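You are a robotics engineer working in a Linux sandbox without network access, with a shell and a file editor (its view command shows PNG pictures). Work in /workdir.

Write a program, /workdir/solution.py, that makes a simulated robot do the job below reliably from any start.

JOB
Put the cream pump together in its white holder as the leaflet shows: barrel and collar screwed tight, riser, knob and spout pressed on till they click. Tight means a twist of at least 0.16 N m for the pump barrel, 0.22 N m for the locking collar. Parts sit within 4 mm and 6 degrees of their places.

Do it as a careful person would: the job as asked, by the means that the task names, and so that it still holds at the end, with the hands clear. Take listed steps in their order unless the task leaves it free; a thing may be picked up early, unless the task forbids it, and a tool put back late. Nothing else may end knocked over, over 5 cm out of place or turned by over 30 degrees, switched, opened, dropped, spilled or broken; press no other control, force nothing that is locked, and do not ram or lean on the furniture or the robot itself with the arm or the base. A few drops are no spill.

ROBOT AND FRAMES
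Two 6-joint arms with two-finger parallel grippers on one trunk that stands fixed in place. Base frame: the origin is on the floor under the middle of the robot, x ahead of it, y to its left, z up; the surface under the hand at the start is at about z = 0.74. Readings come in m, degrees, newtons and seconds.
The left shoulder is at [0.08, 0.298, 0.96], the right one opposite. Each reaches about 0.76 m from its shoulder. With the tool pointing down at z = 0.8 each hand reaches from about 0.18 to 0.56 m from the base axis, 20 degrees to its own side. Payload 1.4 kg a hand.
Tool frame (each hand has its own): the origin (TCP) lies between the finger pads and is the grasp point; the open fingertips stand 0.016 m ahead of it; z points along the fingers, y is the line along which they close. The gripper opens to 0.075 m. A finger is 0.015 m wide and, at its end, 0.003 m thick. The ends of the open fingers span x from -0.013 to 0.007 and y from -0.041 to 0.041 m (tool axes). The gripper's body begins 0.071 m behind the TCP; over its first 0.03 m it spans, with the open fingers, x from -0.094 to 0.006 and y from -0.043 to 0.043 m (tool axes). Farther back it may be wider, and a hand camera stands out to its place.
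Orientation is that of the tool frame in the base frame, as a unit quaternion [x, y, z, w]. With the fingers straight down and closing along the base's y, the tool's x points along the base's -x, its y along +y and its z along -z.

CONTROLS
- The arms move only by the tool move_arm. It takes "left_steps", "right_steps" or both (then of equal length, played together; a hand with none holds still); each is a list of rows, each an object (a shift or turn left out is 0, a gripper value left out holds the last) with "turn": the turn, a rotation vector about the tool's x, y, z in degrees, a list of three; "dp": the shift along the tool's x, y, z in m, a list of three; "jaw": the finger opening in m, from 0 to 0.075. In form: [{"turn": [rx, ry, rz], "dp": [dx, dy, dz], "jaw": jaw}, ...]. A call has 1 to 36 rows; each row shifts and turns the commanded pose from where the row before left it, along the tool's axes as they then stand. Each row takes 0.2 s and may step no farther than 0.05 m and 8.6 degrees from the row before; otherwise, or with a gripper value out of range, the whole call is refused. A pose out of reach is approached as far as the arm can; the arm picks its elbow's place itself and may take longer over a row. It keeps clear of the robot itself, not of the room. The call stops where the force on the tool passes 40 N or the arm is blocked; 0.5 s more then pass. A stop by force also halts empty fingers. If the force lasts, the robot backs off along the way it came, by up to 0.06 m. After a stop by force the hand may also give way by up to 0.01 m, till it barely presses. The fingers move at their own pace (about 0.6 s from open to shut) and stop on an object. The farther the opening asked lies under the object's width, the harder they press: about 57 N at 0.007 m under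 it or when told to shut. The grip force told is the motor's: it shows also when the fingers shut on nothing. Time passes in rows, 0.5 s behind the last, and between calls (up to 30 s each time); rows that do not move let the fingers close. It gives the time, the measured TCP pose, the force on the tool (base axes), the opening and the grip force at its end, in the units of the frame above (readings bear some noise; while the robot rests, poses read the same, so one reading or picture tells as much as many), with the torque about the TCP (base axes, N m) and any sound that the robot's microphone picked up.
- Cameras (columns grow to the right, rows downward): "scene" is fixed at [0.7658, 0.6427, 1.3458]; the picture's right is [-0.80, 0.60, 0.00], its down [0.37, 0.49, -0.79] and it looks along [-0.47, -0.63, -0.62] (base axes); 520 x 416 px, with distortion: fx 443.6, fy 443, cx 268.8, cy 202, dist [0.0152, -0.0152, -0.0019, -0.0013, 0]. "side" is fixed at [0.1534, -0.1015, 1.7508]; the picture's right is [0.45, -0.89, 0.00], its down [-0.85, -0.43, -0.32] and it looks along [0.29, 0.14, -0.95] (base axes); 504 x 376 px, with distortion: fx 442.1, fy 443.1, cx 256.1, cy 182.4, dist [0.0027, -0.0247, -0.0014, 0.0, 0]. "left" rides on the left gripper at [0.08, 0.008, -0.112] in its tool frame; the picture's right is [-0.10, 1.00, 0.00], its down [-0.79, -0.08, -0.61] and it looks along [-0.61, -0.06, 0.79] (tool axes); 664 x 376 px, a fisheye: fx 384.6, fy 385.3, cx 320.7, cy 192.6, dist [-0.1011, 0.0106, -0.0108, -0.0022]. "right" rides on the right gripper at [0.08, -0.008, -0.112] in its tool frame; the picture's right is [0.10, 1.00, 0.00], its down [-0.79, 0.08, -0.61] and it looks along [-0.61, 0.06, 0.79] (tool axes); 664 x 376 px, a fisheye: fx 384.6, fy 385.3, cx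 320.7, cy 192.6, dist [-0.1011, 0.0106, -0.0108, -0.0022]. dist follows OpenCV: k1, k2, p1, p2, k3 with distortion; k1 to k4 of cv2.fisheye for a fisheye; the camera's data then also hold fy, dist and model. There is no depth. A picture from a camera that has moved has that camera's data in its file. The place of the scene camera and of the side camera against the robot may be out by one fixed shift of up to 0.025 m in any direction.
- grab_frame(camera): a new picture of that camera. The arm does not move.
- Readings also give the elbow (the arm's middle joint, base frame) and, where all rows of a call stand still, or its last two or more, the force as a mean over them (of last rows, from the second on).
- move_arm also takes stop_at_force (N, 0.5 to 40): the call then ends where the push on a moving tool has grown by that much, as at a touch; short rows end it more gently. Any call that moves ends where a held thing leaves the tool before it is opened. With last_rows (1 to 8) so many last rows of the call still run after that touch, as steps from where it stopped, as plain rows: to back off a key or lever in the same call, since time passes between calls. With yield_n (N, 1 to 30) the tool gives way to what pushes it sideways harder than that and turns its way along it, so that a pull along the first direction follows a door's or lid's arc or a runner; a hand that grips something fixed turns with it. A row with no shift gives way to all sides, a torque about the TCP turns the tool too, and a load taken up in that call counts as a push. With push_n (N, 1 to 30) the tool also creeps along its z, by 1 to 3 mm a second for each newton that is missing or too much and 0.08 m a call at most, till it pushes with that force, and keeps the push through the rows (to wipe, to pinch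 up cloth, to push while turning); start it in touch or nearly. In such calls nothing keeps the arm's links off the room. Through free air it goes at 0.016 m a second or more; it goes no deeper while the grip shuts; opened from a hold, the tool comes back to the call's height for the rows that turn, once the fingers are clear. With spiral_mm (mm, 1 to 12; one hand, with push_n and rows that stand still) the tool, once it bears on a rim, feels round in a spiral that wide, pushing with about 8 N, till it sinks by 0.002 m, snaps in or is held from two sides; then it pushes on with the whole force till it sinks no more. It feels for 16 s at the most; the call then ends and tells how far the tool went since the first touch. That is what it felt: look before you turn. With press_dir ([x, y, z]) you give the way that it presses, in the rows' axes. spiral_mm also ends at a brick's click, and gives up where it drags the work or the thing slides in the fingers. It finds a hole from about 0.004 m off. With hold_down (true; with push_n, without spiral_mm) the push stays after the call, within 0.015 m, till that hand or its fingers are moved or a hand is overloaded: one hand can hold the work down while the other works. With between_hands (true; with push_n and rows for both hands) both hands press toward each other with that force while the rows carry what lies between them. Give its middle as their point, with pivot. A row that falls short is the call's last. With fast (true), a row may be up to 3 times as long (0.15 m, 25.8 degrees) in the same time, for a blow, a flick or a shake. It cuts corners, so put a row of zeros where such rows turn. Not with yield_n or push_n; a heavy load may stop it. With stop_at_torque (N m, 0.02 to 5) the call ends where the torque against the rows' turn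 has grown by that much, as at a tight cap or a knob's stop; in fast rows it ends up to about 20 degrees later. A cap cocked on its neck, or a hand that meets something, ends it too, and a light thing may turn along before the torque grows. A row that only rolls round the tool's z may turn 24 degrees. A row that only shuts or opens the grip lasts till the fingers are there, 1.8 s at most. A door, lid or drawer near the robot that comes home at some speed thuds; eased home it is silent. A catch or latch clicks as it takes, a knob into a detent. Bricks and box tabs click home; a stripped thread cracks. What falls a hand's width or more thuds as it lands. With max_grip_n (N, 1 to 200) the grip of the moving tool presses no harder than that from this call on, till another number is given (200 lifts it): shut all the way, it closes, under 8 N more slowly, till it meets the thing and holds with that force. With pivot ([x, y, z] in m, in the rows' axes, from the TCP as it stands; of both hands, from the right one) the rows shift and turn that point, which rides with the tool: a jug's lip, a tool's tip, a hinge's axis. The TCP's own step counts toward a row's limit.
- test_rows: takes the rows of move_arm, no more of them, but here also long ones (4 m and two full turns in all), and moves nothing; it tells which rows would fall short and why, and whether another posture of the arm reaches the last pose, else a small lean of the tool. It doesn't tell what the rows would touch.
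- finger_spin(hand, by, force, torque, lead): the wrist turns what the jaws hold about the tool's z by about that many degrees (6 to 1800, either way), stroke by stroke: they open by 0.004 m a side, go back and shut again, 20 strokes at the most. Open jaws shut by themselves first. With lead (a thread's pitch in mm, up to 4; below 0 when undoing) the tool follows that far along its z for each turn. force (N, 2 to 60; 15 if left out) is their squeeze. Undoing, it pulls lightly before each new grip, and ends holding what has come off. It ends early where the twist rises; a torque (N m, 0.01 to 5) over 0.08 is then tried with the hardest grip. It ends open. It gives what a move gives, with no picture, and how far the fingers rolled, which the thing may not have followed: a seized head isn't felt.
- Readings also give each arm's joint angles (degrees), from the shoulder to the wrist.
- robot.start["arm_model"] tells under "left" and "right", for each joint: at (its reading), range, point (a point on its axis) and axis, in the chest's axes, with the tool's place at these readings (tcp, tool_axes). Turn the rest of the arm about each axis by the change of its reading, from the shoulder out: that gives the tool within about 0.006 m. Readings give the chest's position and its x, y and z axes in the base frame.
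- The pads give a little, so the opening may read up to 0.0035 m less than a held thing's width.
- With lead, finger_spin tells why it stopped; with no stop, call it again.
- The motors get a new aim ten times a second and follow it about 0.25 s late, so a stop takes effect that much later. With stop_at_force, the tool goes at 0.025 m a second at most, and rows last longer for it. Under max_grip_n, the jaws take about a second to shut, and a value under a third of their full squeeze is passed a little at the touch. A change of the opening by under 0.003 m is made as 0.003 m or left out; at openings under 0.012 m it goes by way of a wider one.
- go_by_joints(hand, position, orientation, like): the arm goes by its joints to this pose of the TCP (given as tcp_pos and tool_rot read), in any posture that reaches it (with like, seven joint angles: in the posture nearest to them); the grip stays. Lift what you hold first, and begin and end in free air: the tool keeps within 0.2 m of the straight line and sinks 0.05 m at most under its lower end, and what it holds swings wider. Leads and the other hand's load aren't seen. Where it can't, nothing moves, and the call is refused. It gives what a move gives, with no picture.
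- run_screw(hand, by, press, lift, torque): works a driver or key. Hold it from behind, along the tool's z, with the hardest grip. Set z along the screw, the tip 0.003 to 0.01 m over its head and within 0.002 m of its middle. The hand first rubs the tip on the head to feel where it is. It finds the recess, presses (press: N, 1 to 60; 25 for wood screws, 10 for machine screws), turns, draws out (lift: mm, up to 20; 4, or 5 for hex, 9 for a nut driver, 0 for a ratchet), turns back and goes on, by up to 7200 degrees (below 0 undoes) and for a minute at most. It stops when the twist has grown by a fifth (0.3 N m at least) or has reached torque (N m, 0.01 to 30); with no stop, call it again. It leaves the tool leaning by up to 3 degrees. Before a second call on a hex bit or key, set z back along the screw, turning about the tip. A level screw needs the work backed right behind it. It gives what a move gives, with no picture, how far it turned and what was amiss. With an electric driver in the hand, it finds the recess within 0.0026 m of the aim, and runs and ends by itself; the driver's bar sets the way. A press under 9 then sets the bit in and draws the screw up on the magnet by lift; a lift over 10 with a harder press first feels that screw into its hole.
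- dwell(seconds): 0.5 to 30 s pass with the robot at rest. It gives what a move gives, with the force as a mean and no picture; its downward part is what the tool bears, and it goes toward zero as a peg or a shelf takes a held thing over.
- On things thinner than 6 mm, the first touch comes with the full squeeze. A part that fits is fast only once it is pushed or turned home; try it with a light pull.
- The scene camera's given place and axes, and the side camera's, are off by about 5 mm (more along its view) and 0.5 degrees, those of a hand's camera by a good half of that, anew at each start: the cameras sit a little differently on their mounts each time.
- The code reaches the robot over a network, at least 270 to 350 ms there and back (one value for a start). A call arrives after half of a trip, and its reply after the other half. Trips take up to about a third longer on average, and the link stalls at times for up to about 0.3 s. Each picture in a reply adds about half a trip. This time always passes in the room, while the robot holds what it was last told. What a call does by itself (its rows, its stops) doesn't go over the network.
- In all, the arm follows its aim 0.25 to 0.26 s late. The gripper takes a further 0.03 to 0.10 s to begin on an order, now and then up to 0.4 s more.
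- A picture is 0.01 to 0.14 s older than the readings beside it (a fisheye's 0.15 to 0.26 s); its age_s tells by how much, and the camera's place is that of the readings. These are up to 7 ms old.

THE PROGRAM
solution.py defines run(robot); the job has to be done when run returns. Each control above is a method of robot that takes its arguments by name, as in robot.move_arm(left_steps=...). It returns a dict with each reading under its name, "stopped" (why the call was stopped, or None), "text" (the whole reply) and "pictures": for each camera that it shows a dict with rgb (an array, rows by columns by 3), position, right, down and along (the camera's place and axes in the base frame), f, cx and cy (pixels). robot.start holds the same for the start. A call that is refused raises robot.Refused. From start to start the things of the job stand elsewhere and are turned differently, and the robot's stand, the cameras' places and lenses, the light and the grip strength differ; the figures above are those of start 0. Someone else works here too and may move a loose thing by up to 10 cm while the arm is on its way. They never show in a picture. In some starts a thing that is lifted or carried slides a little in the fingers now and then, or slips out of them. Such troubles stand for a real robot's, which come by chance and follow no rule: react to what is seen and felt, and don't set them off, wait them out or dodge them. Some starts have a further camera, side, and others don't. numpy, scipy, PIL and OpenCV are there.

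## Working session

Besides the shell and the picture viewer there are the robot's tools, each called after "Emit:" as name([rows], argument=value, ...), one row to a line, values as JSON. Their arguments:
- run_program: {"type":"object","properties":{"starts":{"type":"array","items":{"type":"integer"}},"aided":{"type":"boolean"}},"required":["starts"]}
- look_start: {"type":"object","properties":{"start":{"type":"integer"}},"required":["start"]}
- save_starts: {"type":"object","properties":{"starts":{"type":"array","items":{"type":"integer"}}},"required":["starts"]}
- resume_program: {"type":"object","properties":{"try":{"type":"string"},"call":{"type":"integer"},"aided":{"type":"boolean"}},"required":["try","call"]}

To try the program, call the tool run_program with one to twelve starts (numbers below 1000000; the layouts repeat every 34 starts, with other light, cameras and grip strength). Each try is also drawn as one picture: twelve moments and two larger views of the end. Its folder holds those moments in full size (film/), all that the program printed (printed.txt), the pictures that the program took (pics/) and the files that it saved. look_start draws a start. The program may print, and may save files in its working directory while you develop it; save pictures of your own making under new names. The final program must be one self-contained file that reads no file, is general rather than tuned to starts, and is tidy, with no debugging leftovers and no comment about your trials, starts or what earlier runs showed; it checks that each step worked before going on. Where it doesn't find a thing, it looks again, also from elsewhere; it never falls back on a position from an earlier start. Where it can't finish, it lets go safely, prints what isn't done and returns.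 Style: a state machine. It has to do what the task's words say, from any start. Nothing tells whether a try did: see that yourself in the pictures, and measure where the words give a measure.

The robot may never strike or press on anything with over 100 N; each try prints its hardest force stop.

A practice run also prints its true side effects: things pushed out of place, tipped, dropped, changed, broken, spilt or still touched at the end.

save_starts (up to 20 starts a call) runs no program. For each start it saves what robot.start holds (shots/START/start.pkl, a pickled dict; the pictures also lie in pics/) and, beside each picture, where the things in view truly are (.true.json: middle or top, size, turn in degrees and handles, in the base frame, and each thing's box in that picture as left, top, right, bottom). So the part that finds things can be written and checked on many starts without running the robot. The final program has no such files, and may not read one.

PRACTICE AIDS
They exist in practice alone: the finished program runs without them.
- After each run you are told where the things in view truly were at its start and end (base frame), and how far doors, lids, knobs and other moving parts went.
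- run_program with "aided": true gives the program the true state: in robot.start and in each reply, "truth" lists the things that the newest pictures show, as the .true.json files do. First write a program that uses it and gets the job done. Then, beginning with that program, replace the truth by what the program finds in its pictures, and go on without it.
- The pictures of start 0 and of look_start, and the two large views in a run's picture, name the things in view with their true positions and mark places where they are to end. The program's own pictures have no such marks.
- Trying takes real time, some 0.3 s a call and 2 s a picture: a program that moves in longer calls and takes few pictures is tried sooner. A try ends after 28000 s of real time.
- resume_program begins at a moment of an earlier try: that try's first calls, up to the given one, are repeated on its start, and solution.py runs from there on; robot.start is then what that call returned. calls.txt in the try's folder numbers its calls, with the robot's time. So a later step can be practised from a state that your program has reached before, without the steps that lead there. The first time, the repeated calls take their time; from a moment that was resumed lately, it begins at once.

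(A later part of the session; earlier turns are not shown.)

```bash
cd /workdir && wc -l src/*.py
```

```text
## ctx13
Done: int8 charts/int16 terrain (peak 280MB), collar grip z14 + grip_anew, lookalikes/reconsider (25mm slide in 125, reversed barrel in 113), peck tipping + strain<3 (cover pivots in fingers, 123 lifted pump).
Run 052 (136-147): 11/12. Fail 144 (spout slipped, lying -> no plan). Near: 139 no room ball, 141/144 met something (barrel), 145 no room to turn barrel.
   105 src/00_head.py
   205 src/10_shapes.py
    58 src/15_models.py
   136 src/20_camera.py
    84 src/25_fit.py
   227 src/30_belief.py
   106 src/35_hand.py
    78 src/38_terrain.py
   132 src/40_world.py
   215 src/50_arm.py
   132 src/55_grasp.py
   369 src/60_search.py
    32 src/65_steps.py
   155 src/68_plan.py
   171 src/70_cell.py
   273 src/72_join.py
   155 src/80_job.py
  2633 total
```

```bash
cd /workdir && cat src/00_head.py src/55_grasp.py src/60_search.py src/65_steps.py
```

```text
"""Assembles the cream pump in its holder.

The hand cameras find the parts by matching the edges of their known shapes. One Kalman filter
holds the poses of all things together with the errors of the arms and of the camera mounts. A
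state machine takes the parts in the leaflet's order, and checks each one before it goes on.
"""
import itertools
from dataclasses import dataclass
from functools import lru_cache

import cv2
import numpy as np
from scipy.linalg import block_diag
from scipy.spatial import ConvexHull
from scipy.spatial.transform import Rotation

MM = 0.001
DEG = np.pi / 180
TABLE = 0.74
EX, EY, EZ = np.eye(3)


# ---------------------------------------------------------------------------------------------
# Poses are 4 x 4 matrices. A twist is a small turn (3) and a shift (3) in a pose's own axes.
# ---------------------------------------------------------------------------------------------

def pose(turn=None, shift=None):
    result = np.eye(4)
    if turn is not None:
        result[:3, :3] = turn
    if shift is not None:
        result[:3, 3] = shift
    return result


def shifted(x=0.0, y=0.0, z=0.0):
    return pose(shift=(x, y, z))


def turned(axis, angle):
    return pose(cv2.Rodrigues(np.asarray(axis, float) * angle)[0])


def inverse(frame):
    return pose(frame[:3, :3].T, -frame[:3, :3].T @ frame[:3, 3])


def carry(frame, points):
    return np.asarray(points, float) @ frame[:3, :3].T + frame[:3, 3]


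def carry_all(frames, points):
    return points @ frames[:, :3, :3].transpose(0, 2, 1) + frames[:, None, :3, 3]


def from_twist(twist):
    return pose(cv2.Rodrigues(np.array(twist[:3], float))[0], twist[3:])


def to_twist(frame):
    return np.r_[Rotation.from_matrix(frame[:3, :3]).as_rotvec(), frame[:3, 3]]


def adjoint(frame):
    """Takes a twist in the axes of `frame` to the axes that `frame` is given in."""
    result = np.zeros((6, 6))
    result[:3, :3] = result[3:, 3:] = frame[:3, :3]
    result[3:, :3] = np.cross(frame[:3, 3], frame[:3, :3].T).T
    return result


def length(vectors):
    return np.sqrt((np.asarray(vectors) ** 2).sum(-1))


def unit(vectors):
    return vectors / (length(vectors)[..., None] + 1e-12)


def angle_between(a, b):
    return np.arctan2(length(np.cross(a, b)), np.dot(a, b))


def swing(a, b):
    """The shortest turn that takes direction a to direction b."""
    return turned(unit(np.cross(a, b)), angle_between(a, b))


def heading(vector):
    return np.arctan2(vector[1], vector[0])


def wrapped(angle):
    return (angle + np.pi) % (2 * np.pi) - np.pi


def blend(start, end, share):
    return start @ from_twist(to_twist(inverse(start) @ end) * share)


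def about(point, turn):
    """A turn about a point of the base frame."""
    return shifted(*point) @ turn @ shifted(*-np.asarray(point))


# ---------------------------------------------------------------------------------------------
# Choosing grasps and viewpoints.
# ---------------------------------------------------------------------------------------------

@dataclass(frozen=True)
class Grip:
    """A place to hold a part by (millimetres): round about its z, or flat across its y, which `yaw`
    turns about z."""
    point: tuple
    width: float
    cost: float = 0
    round: bool = True
    yaw: float = 0


GRIPS = {
    BODY: (Grip((RISER_X, 0, 33), 31.8, 0.3), Grip((8, 0, 16), 36, round=False)),
    BALL: (Grip((0, 0, 7), 14),),
    BARREL: (Grip((0, 0, 70), 41.2), Grip((0, 0, 50), 41.2, 0.1), Grip((0, 0, 25), 41.2, 1.5)),
    RISER: (Grip((0, 0, 94), 22), Grip((0, 0, 65), 22, 0.1), Grip((0, 0, 35), 22, 1.5)),
    SPRING: (Grip((0, 0, 45), 24), Grip((0, 0, 32), 24, 0.3), Grip((0, 0, 14), 24, 1.5)),
    PLUNGER: (Grip((0, 0, 53), 13.9), Grip((0, 0, 40), 13.9, 0.3), Grip((0, 0, 7), 25.6, 1.5)),
    COVER: (Grip((3, 0, 8), 56.2, round=False), Grip((-25, 0, 8), 56.2, 0.5, False),
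            Grip((30, 0, 8), 56.2, 0.5, False), Grip((-52, 0, 11), 15, 4, False, 90)),
    COLLAR: (Grip((0, 0, 14), 49.5),),
    KNOB: (Grip((0, 0, 18), 35.3),),
    SPOUT: (Grip((0, 0, 17), 24.4),),
}
SYMMETRIC = BALL, BARREL, RISER, SPRING, PLUNGER, COLLAR, KNOB
FINGERTIP = 16 * MM
TURNS = 24          # so many grasps in a row differ only by a turn about a round part's z


@dataclass
class Grasp:
    tool: np.ndarray        # in the part's axes
    point: np.ndarray
    width: float
    cost: float
    round: bool

    @property
    def opening(self):
        return min(self.width + 0.012, OPEN)

    def holds_at(self, gap):
        return -0.0045 < gap - self.width < 0.002


@lru_cache
def grasps_of(shape):
    grasps, down = [], turned(EY, np.pi)
    depths = {11: 0, 7.5: 0.2, 4.5: 0.6} if shape is not BALL else {4.5: 0, 2.5: 0.5}
    for grip, depth, pitch in itertools.product(GRIPS[shape], depths, range(-170, 181, 10)):
        point = np.array(grip.point) * MM
        lean = down @ turned(EY, pitch * DEG) @ shifted(z=depth * MM - FINGERTIP)
        grasps += [Grasp(shifted(*point) @ turned(EZ, (grip.yaw + azimuth) * DEG) @ lean, point, grip.width * MM,
                         grip.cost + depths[depth], grip.round)
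                   for azimuth in range(0, 360, 360 // TURNS if grip.round else 180)]
    return grasps


def rate_grasps(hand, grasps, place, terrain, lift):
    """The cost of each grasp on a part at this pose, where the hand comes and goes from above."""
    tools = place @ np.array([grasp.tool for grasp in grasps])
    postures = hand.kinematics.solve(tools)
    leeway = np.minimum(hand.leeway(postures), hand.leeway(hand.kinematics.solve(shifted(z=lift) @ tools)))
    tilt, slope = np.arccos(np.clip(-tools[:, 2, 2], -1, 1)), abs(tools[:, 2, 1])
    fine = (leeway > 3 * DEG) & (tilt < 85 * DEG) & (slope < 0.55)
    room, openings = np.full(len(grasps), -1.0), np.array([grasp.opening for grasp in grasps])
    for opening in np.unique(openings[fine]):
        group = fine & (openings == opening)
        room[group] = terrain.room(hand, postures[group], opening)
    shaky = 3 * np.exp((30 - postures[:, 2] / DEG) / 10)       # a stretched arm is hard to steer
    cost = ((tilt / (55 * DEG)) ** 2 + 8 * slope ** 2 + 2 * np.exp(-leeway / (10 * DEG)) + shaky
            + 1.5 * np.exp(-np.maximum(room, -3 * MM) / (2 * MM)) + [grasp.cost / 2 for grasp in grasps])
    return np.where(room > -1.5 * MM, cost, np.inf)


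@lru_cache
def camera_rosette():
    """Directions to look along, each with the ways that the camera may be turned on it."""
    sights = np.array([turned(EZ, azimuth * DEG) @ turned(EY, elevation * DEG) @ pose(np.c_[-EY, -EZ, EX])
                       for azimuth in range(0, 360, 15) for elevation in (12, 22, 35, 50, 65, 85)])
    turns = np.array([turned(EZ, spin * DEG) @ turned(EY, aside * DEG) @ turned(EX, -above * DEG)
                      for spin in range(-180, 180, 30) for aside, above in ((0, 3), (0, 14), (-25, 12), (25, 12))])
    return (sights[:, None] @ turns).reshape(-1, 4, 4), sights[:, :3, 2].repeat(len(turns), 0)


def hidden_by(pieces, eye, points):
    rays = points.reshape(-1, 3) - eye
    depths = [shape.thickness(carry(inverse(place), eye), rays @ place[:3, :3], 0, 1) for shape, place in pieces]
    return (sum(depths, np.zeros(len(rays))) > 0).reshape(points.shape[:-1])


def crosswise(eye, points, slope=0.45):
    """A preference for looking down at these points across another eye's line of sight."""
    theirs = unit((points.mean(0) - eye) * (1, 1, 0))
    return lambda views: 1.5 * ((views @ theirs) / length(views[:, :2])) ** 2 + 4 * (views[:, 2] + slope) ** 2


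def viewpoints(world, hand, points, preference, but=(), gap=OPEN):
    """Postures from which a hand's camera sees these points, the best first. `preference` gives
    the cost of looking along each of several directions."""
    centre, reaches = points.mean(0), (0.16, 0.19, 0.23, 0.3)
    cameras, views = (np.concatenate([array] * len(reaches)) for array in camera_rosette())
    distances = np.repeat(reaches, len(views) // len(reaches))
    cameras[:, :3, 3] = centre - views * distances[:, None]
    postures = hand.kinematics.solve(cameras @ inverse(hand.camera.local))
    leeway = hand.leeway(postures)
    cameras, views, distances, postures, leeway = (array[leeway > 4 * DEG] for array in
                                                   (cameras, views, distances, postures, leeway))
    local = (points - cameras[:, None, :3, 3]) @ cameras[:, :3, :3]
    own = [(shape, inverse(hand.camera.pose()) @ place) for shape, place in hand.pieces(gap=gap)[1:4]]
    hidden = ~hand.lens.shows(hand.lens.project(local), 20) | hidden_by(own, np.zeros(3), local)
    cost = (preference(views) + distances / 0.1 + np.exp(-leeway / (8 * DEG))
            + 0.15 * abs(postures - hand.posture()).max(1)
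            + 6 * np.exp(-hand.spacing(postures, world.other(hand)) / 0.02))
    order, chosen = np.argsort(cost + 4 * hidden.mean(1)), {}
    other, terrain = world.other(hand).pieces(), world.terrain()
    other_arm, screens = Terrain(other), other + world.pieces(but)
    for group in np.array_split(order, 1 + len(order) // 1000):
        if len(chosen) < 60:
            group = group[other_arm.room(hand, postures[group], gap) > 18 * MM]
            for index in group[terrain.room(hand, postures[group], gap) > 8 * MM]:
                eye = cameras[index, :3, 3]
                if tuple(eye) not in chosen and len(chosen) < 60:
                    unseen = hidden[index] | hidden_by(screens, eye, points)
                    chosen[tuple(eye)] = cost[index] + 4 * unseen.mean(), index
    return [postures[index] for _, index in sorted(chosen.values())]




# ---------------------------------------------------------------------------------------------
# Finding things whose places aren't known, in several views from above.
# ---------------------------------------------------------------------------------------------

UPRIGHT, INVERTED = np.eye(4), turned(EY, np.pi)
ON_SIDE = [turned(EX, 90 * DEG), turned(EX, -90 * DEG)]


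def lying(angle=90):
    return turned(EY, angle * DEG)


# How each shape can rest, first as it stands in the pump.
ATTITUDES = {
    HOLDER: [UPRIGHT], LEAFLET: [UPRIGHT], BALL: [UPRIGHT],
    BODY: [UPRIGHT, *ON_SIDE, INVERTED], COVER: [UPRIGHT, INVERTED],
    BARREL: [UPRIGHT, lying(), INVERTED], RISER: [UPRIGHT, lying()], SPRING: [UPRIGHT, lying()],
    PLUNGER: [UPRIGHT, lying(96.5)], COLLAR: [UPRIGHT, INVERTED, lying()],
    KNOB: [UPRIGHT, INVERTED, lying(77)], SPOUT: [UPRIGHT, lying(), lying(-90)],
}
COVERING = LEAFLET, CHEST, SCREWS, *GRIPS       # nothing is sought on these
BENCH = np.moveaxis(np.mgrid[0.15:0.83:4 * MM, -0.66:0.6:4 * MM], 0, -1)


def ground_seen(view, spots):
    """Where points of the table fall in a view, and whether the robot leaves them in sight."""
    points = carry(inverse(view.camera.pose()), np.dstack([spots, np.full(spots.shape[:2], TABLE)]))
    pixels = view.picture.project(points)
    visible = view.picture.shows(pixels) & (length(points) < 0.55)
    visible[visible] = ~hidden_by(view.robot, np.zeros(3), points[visible])
    return pixels, visible


def find_boards(views):
    """The rough poses of the two blue boards, the left one first."""
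    votes = np.zeros(BENCH.shape[:2], np.float32)
    for view in views:
        pixels, visible = ground_seen(view, BENCH)
        red, _, blue = np.moveaxis(sample(view.picture.rgb, pixels).astype(float), -1, 0)
        votes += visible * np.where(blue > 1.4 * red + 10, 1, -0.5)
    votes, boards = np.clip(votes, -0.5, 1), []
    around = np.moveaxis(np.mgrid[-40:41, -40:41, 0:1], 0, -1)[:, :, 0] * 4 * MM
    turns = [turned(EZ, yaw * DEG) for yaw in range(-180, 0, 3)]
    stencils = [np.float32(PLATE.distance(around @ turn[:3, :3] - 4 * MM * EZ) < 0) for turn in turns]
    for _ in range(2):
        scores = np.array([cv2.filter2D(votes, -1, stencil / stencil.sum()) for stencil in stencils])
        turn, *spot = np.unravel_index(scores.argmax(), scores.shape)
        if scores.max() > 0.3:
            boards.append(shifted(*BENCH[tuple(spot)], TABLE + 8 * MM) @ turns[turn])
            votes[length(BENCH - BENCH[tuple(spot)]) < 0.14] = -0.5
    return sorted(boards, key=lambda board: -board[1, 3])


class Chart:
    """A view laid flat on the table. For each of several directions it tells where an edge runs
    that no known thing accounts for (above 0), and where none does (below 0)."""
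    CELL, SIZE, DIRECTIONS, GRADES = 2 * MM, 440, 8, 120

    def __init__(self, view):
        self.view, self.eye = view, view.camera.pose()[:3, 3]
        ticks = (np.arange(self.SIZE // 2) * 2 + 0.5 - self.SIZE / 2) * self.CELL
        pixels, visible = ground_seen(view, self.eye[:2] + np.dstack(np.meshgrid(ticks, ticks, indexing="ij")))
        self.seen = cv2.resize(cv2.erode(np.float32(visible), None, borderValue=0), None, fx=2, fy=2)
        self.open = self.seen.copy()
        smooth = cv2.GaussianBlur(view.picture.rgb.astype(np.float32), (0, 0), 0.8)
        flat = sample(smooth, cv2.resize(np.float32(pixels), None, fx=4, fy=4))
        down, right = (cv2.Scharr(flat, -1, dx, 1 - dx, scale=1 / 32) for dx in (0, 1))
        dd, dr, rr = (cv2.blur(cv2.transform(a * b, np.full((1, 3), 1 / 3)), (3, 3))
                      for a, b in ((down, down), (down, right), (right, right)))
        faint, layers = 0.8 + 2 * view.picture.slopes[2], []
        for angle in np.arange(self.DIRECTIONS) * np.pi / self.DIRECTIONS:
            cos, sin = float(np.cos(angle)), float(np.sin(angle))
            along = abs(dd * cos ** 2 + dr * (2 * cos * sin) + rr * sin ** 2)
            strength = np.maximum(np.sqrt(abs(dd + rr - along)) - 1.2 * np.sqrt(along), 0) ** 2
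            merit = cv2.dilate(strength / (strength + 2 * faint ** 2), np.ones((5, 5)))
            merit = cv2.resize(merit, None, fx=0.5, fy=0.5, interpolation=cv2.INTER_AREA)
            usual = cv2.blur(merit * self.open, (19, 19)) / (cv2.blur(self.open, (19, 19)) + 0.01)
            layers.append(np.int8(np.rint((merit - np.maximum(usual, 0.3)) * self.open * self.GRADES)))
        self.layers = np.array(layers)
        dd, dr, rr = (cv2.blur(product, (3, 3)) for product in (dd, dr, rr))
        crossed = np.maximum(0.45 * (dd + rr) - 0.55 * np.hypot(dd - rr, 2 * dr), 0)
        glitter = crossed / (crossed + 2 * faint ** 2) * (flat[..., 2] < 1.4 * flat[..., 0] + 10)
        self.glitter = cv2.resize(glitter, None, fx=0.5, fy=0.5, interpolation=cv2.INTER_AREA) * self.open

    def cells(self, x, y, z):
        east, north, up = np.float32(self.eye)
        scale = np.float32((up - TABLE) / self.CELL) / np.maximum(up - z, np.float32(0.01))
        row, column = (np.clip(offset * scale + (self.SIZE + 1) / 2, 0, self.SIZE - 1).astype(np.int32)
                       for offset in (x - east, y - north))
        return row, column

    def account_for(self, shape, place):
        """Takes a known thing's edges out, and all that it hides unless things may lie on it."""
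        kept = np.ones(self.open.shape, np.float32)
< truncated lines 334-361 >
...points
        flat = ways[..., :2] - rays[..., :2] * ways[..., 2:] / rays[..., 2:]
        layer = np.rint(np.arctan2(flat[..., 1], flat[..., 0]) / np.pi * self.DIRECTIONS).astype(np.int32)
        row, column = self.cells(*(np.float32(centres[:, axis, None, None]) + np.float32(points[..., axis])
                                   for axis in range(3)))
        found = self.layers.take((layer % self.DIRECTIONS * self.SIZE + row) * self.SIZE + column)
        weights = rows[..., 6] * np.minimum(length(flat), 1) / self.GRADES
        return np.einsum("cyp,yp->cy", np.float32(found), np.float32(weights))


def resting(shape, attitude):
    """The pose of a shape that rests on z = 0 with its centre over the origin."""
    place = ATTITUDES[shape][attitude] @ shifted(*-shape.centre)
    return shifted(z=-carry(place, shape.skin)[:, 2].min()) @ place


@lru_cache(maxsize=None)
def sketches(shape, attitude, lean):
    """Some points of the outline with their directions and weights, as seen from all round."""
    place, ring = ATTITUDES[shape][attitude] @ shifted(*-shape.centre), []
    for azimuth in range(0, 360, 20 if lean else 360):
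        eye = carry(turned(EZ, azimuth * DEG) @ turned(EY, lean * 12 * DEG), 0.35 * EZ)
        outline = shape.outline(carry(inverse(place), eye))
        ways = outline.ways @ place[:3, :3].T
        weights = np.cumsum(np.where(outline.outer, 1, 0.5) * length(np.cross(ways, unit(eye))))
        count = int(np.clip(shape.radius / (1.5 * MM), 16, 80))
        chosen = np.searchsorted(weights, (np.arange(count) + 0.5) / count * weights[-1])
        ring.append(np.c_[carry(place, outline.points[chosen]), ways[chosen],
                          np.full(count, weights[-1] / count * shape.step / (8 * MM))])
    return np.array(ring)


WITHIN, AROUND = (np.vstack([radius * round_about(radius, step)[:, :2] for radius in radii])
                  for radii, step in (((2, 3.5, 4.6), 1.8), ((9, 12), 3.3)))      # a ball, in millimetres


def patch_of(picture, centre, reach):
    """The picture round a point of the camera's frame, in cells of a millimetre, and their axes."""
    axes, ticks = swing(EZ, unit(centre))[:3, :2], np.arange(-reach, reach + 1) * MM
    return sample(picture.rgb, picture.project(centre + np.dstack(np.meshgrid(ticks, ticks)) @ axes.T)), axes


def ball_likeness(picture, centres):
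    """Above 0 at those of these nearby points that look like a ball: mottled by what it mirrors,
    unlike all round it, and not blue."""
    patch, axes = patch_of(picture, centres.mean(0), 32)
    grey, brush = np.float32(patch).mean(-1), cv2.getStructuringElement(cv2.MORPH_ELLIPSE, (5, 5))
    mottle = cv2.morphologyEx(grey, cv2.MORPH_CLOSE, brush) - cv2.morphologyEx(grey, cv2.MORPH_OPEN, brush)
    middles = ((centres - centres.mean(0)) @ axes / MM + 32)[:, None]
    zones = middles + WITHIN, middles + AROUND
    within, around = (np.float32(sample(patch, zone)) for zone in zones)
    faint = (0.08 * around.mean((1, 2))[:, None] + 2) ** 2
    unlike = np.partition(((within[:, :, None] - around[:, None]) ** 2).mean(-1), 3)[..., 3]
    inner, outer = (1 - 2 * faint / (sample(mottle, zone) ** 2 + 2 * faint) for zone in zones)
    blue = within[..., 2] > 1.4 * within[..., 0] + 10
    return (20 * unlike / (unlike + faint) + 26 * inner - 9 * blue).mean(1) - 18 * outer.mean(1) - 18


def spot_ball(world, views, ball, place, reach):
    """The merit and the pose of the likeliest ball within so many millimetres of a pose."""
    ticks = np.arange(-reach, reach + 1, 1.5) * MM
    spots = carry(place, BALL.centre) + np.array(list(itertools.product(ticks, ticks, [1.5 * MM])))
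    scores = []
    for view in views:
        centres = carry(inverse(view.camera.pose()), spots)
        middle = centres.mean(0)
        if (view.picture.shows(view.picture.project(middle), 10) and length(middle) < 0.5
                and not hidden_by(world.screens(view, [ball]), np.zeros(3), middle - 8 * MM * unit(middle))):
            scores.append(ball_likeness(view.picture, centres))
    merits = np.sum(scores, 0) / (len(scores) + 1) if scores else np.full(len(spots), -20.0)
    for other in world.known():
        if other.shape is BALL and other is not ball:
            merits[length(spots - other.centre()) < 12 * MM] = -20
    weights = np.exp(merits / 2) * (length(spots - spots[merits.argmax()]) < 7 * MM)
    return merits.max(), shifted(*weights @ spots / weights.sum() - BALL.centre - 1.5 * MM * EZ)


def same_place(shape, one, other):
    near = length(carry(one, shape.centre) - carry(other, shape.centre)) < 0.01
    axes = [] if shape is BALL else [2] if shape in SYMMETRIC else [0, 2]
    return near and all(one[:3, axis] @ other[:3, axis] > 0.8 for axis in axes)


class Search:
    """Finds things in kept views, one after the other. What is found can't mislead any more."""

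    def __init__(self, world, views):
        self.world, self.views = world, views
        self.charts = [Chart(view) for view in views]
        self.floor, self.free = np.full(BENCH.shape[:2], TABLE), np.ones(BENCH.shape[:2], bool)
        for piece in world.pieces():
            self.account_for(*piece)

    def account_for(self, shape, place):
        for chart in self.charts:
            chart.account_for(shape, place)
        tops = Terrain([(shape, place)], widest=1).floors(BENCH)[..., 0]
        if shape in COVERING:
            self.free &= tops < TABLE + MM
        elif shape in (BOARD, HOLDER):
            self.floor = np.maximum(self.floor, tops)
        if shape is HOLDER:
            self.free &= (abs(BENCH[..., 1] - place[1, 3]) < WORKPLACE) & (BENCH[..., 0] > place[0, 3] - TABLE_EDGE)

    def busy(self, reach):
        """The free spots that have unexplained edges near them in a good part of their views."""
        edges, seen_from, size = 0, 0, (1 + 2 * int(reach / Chart.CELL),) * 2
        for chart in self.charts:
            cells = chart.cells(BENCH[..., 0], BENCH[..., 1], self.floor + 5 * MM)
            near = cv2.blur(chart.edges(), size)[cells]
            edges, seen_from = edges + np.minimum(near / 0.1, 1), seen_from + cv2.blur(chart.open, size)[cells]
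        return self.free & (edges > 0.45 * seen_from + 0.2)

    def candidates(self, shape, attitude, busy):
        """The likeliest poses of a shape that rests in this attitude, with their scores."""
        place = resting(shape, attitude)
        reach = length(carry(place, shape.skin)[:, :2]).max()
        steps = 1 if shape in SYMMETRIC and abs(place[2, 2]) > 0.99 else int(np.clip(reach / (1.4 * MM), 12, 120))
        yaws = np.arange(steps) * 2 * np.pi / steps
        if shape in (HOLDER, LEAFLET):      # both face the robot
            yaws = yaws[abs(yaws - 1.5 * np.pi) < 30 * DEG]
            busy = busy & (BENCH[..., 0] > 0.2 + reach)
        floor = cv2.blur(np.minimum(self.floor, TABLE + 8 * MM), (1 + 2 * int(reach / (8 * MM)),) * 2)
        spots = np.dstack([BENCH, floor])[busy]
        centres, scores = spots + carry(place, shape.centre), np.zeros((len(spots), len(yaws)), np.float32)
        tiles = np.argwhere(busy) // 20 @ (1000, 1)
        for tile in (tiles == number for number in np.unique(tiles)):
            for chart in self.charts:
                if shape is LEAFLET or chart.open[chart.cells(*centres[tile].T)].any():
                    scores[tile] += chart.evidence(shape, attitude, yaws, centres[tile])
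        found = []
        while len(found) < 6 and scores.max(initial=0) > 0:
            spot, yaw = np.unravel_index(scores.argmax(), scores.shape)
            found.append((scores.max(), shifted(*spots[spot]) @ turned(EZ, yaws[yaw]) @ place))
            near = length(spots - spots[spot]) < max(0.012, 0.4 * reach)
            scores[np.ix_(near, np.cos(yaws - yaws[yaw]) > 0)] = 0
        return found

    def outline_places(self, shape):
        busy = self.busy(np.clip(0.6 * shape.radius, 0.008, 0.04))
        found = [entry for attitude in range(len(ATTITUDES[shape])) for entry in self.candidates(shape, attitude, busy)]
        found.sort(key=lambda entry: -entry[0])
        return [place for score, place in found[:8] if score > 0.45 * found[0][0]]

    def sparkling_places(self):
        scores, seen_from, places = 0, 1, []
        for chart in self.charts:
            cells = chart.cells(BENCH[..., 0], BENCH[..., 1], self.floor + 8 * MM)
            visible = cv2.erode(chart.seen, np.ones((5, 5)))
            scores, seen_from = scores + (chart.sparkle() * visible)[cells], seen_from + visible[cells]
        scores = scores / seen_from * self.free
        for _ in range(16):
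            spot = np.unravel_index(scores.argmax(), scores.shape)
            places.append(shifted(*BENCH[spot], self.floor[spot]))
            scores[length(BENCH - BENCH[spot]) < 0.012] = 0
        return places

    def sights(self, thing, place):
        """Supposes that the thing has about this pose, and gives the views to test that in."""
        thing.reset(None, place)
        edge = thing.shape in GRIPS and np.ptp(self.floor[length(BENCH - thing.centre()[:2]) < thing.shape.radius]) > 0
        tilt = 5 if edge else 0.05 if thing.shape is HOLDER else 0.5
        thing.doubt((tilt, tilt, 3), (2, 2, 2 if edge else 0.7))
        return [(view, thing) for view in self.views if view.shows(thing)]

    def test(self, thing, place):
        """How much better than by chance the views agree with about this pose, and the pose."""
        if thing.shape is BALL:
            return spot_ball(self.world, self.views, thing, place, 6)
        sights = self.sights(thing, place)
        fits = self.world.fit(sights, 0) if sights else []
        return merit_of(fits), place

    def best_place(self, thing, hints):
        """The likeliest pose of a thing, after its merit. Poses that proved wrong twice are left out."""
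        places = self.sparkling_places() if thing.shape is BALL else self.outline_places(thing.shape)
        drift = np.mean([chart.view.camera.pose()[:2, 3] - chart.eye[:2] for chart in self.charts], 0)
        tests = [self.test(thing, place) for place in [*hints, *(shifted(*drift) @ place for place in places)]]
        return max((test for test in tests if sum(same_place(thing.shape, test[1], old) for old in thing.missed_at) < 2),
                   key=lambda test: test[0], default=(0, None))

    def accept(self, thing, place):
        sights, thing.known = self.sights(thing, place), True
        if thing.shape is LEAFLET:          # too rough a model to correct the cameras by
            fit, (view, _) = max(zip(self.world.fit(sights, 0), sights), key=lambda entry: entry[0].support)
            thing.reset(None, view.camera.pose() @ fit.relative)
        elif thing.shape is not BALL:
            self.world.match(sights, 0)
        self.account_for(thing.shape, thing.pose())
        if thing.name in FITTINGS:
            self.account_for(FITTINGS[thing.name], thing.pose())

    def confirm(self, thing):
        """Takes the thing for known if it is still where it was."""
        merit, place = self.test(thing, thing.pose())
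        if merit > 1.5:
            self.accept(thing, place)

    def find(self, things, hints=()):
        """Finds things that may be taken for each other, the clearest first."""
        things = [thing for thing in things if not thing.known]
        while things:
            (merit, place), thing = max(((self.best_place(thing, hints), thing) for thing in things),
                                        key=lambda entry: entry[0][0])
            things.remove(thing)
            if merit > 0:
                self.accept(thing, place)


SEARCH_ORDER = (["leaflet"], ["holder"], ["riser"], ["spout"], ["body"], ["cover"], ["collar"], ["knob"],
                ["barrel"], ["spring", "plunger"], ["first ball"], ["second ball"])
RESTS = {"riser": shifted(0, 0.05, 0), "spout": shifted(0.075, 0.075, 0.016)}      # on the right board


def place_views(world, views):
    """Finds the boards, and corrects the cameras' poses by them and by what else stands fixed."""
    places = find_boards(views)
    for name, place in zip(("left board", "right board"), places if len(places) == 2 else ()):
        board = world.things[name]
        if not (board.known and same_place(BOARD, board.pose(), place)):
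            board.reset(None, place)
            board.doubt((0.02, 0.02, 5), (15, 15, 0.05))
            board.known = True
    anchors = [thing for thing in world.known() if thing.shape in (BOARD, HOLDER)]

    def amount(view):
        return sum(len(seen_outline(view.picture, thing.shape, seen(view.camera, thing), view.robot)) for thing in anchors)

    for view in sorted(views, key=amount, reverse=True):
        sights = [(view, thing) for thing in anchors if view.shows(thing)]
        if sights:
            world.match(sights, view.wobble())


def take_stock(world, views):
    """Finds all that is loose or unknown in these kept views."""
    loose = [thing for thing in world.loose() if thing.known]
    for thing in loose:
        thing.known = False
    place_views(world, views)
    search, board = Search(world, views), world.things["right board"]
    for thing in loose:
        search.confirm(thing)
    for names in SEARCH_ORDER:
        hints = [board.pose() @ RESTS[name] for name in names if name in RESTS and board.known]
        search.find([world.things[name] for name in names], hints)
@dataclass(frozen=True)
class Step:
    """One step of the leaflet. Heights are in millimetres above the part's seat."""
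    part: str
    base: str           # the thing that it goes on or in
    seat: tuple         # in the axes of the base
    clear: float        # from this height up it is clear of the rest
    low: float          # the hand lowers it to this height
    means: str          # what takes it from there to its seat: "weight", "screw" or "press"
    play: tuple = (0.15, 0.2, 0.7)      # on its seat: degrees, millimetres sideways and in height
    gleam: tuple = ()   # of a part that ends deep within the pump: its shiny top's radius and height

    @property
    def local(self):
        return shifted(*np.multiply(self.seat, MM))


STEPS = (
    Step("body", "holder", (0, 0, 1), 9, 0, "weight", (0.5, 0.6, 0.4)),
    Step("first ball", "body", (BARREL_X, 0, 14), 16.4, 17, "weight", gleam=(1, 12)),
    Step("second ball", "body", (RISER_X, 0, 8), 33.5, 34, "weight", gleam=(1, 12)),
    Step("barrel", "body", (BARREL_X, 0, 20.2), 10.2, 10, "screw"),
    Step("riser", "body", (RISER_X, 0, 26.4), 15.1, 2, "press"),
    Step("spring", "barrel", (0, 0, 10), 91, 62, "weight", gleam=(11, 54)),
    Step("plunger", "barrel", (0, 0, 64.8), 36.2, 0, "weight", (2, 1, 2)),
    Step("cover", "body", (0, 0, 95), 55, 0, "weight", (5.5, 1, 3)),
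    Step("collar", "barrel", (0, 0, 87.6), 52.5, 9, "screw"),
    Step("knob", "plunger", (0, 0, 65.5), 9.5, 2, "press"),
    Step("spout", "riser", (0, 0, 108.6), 12.6, 2, "press"),
)
```

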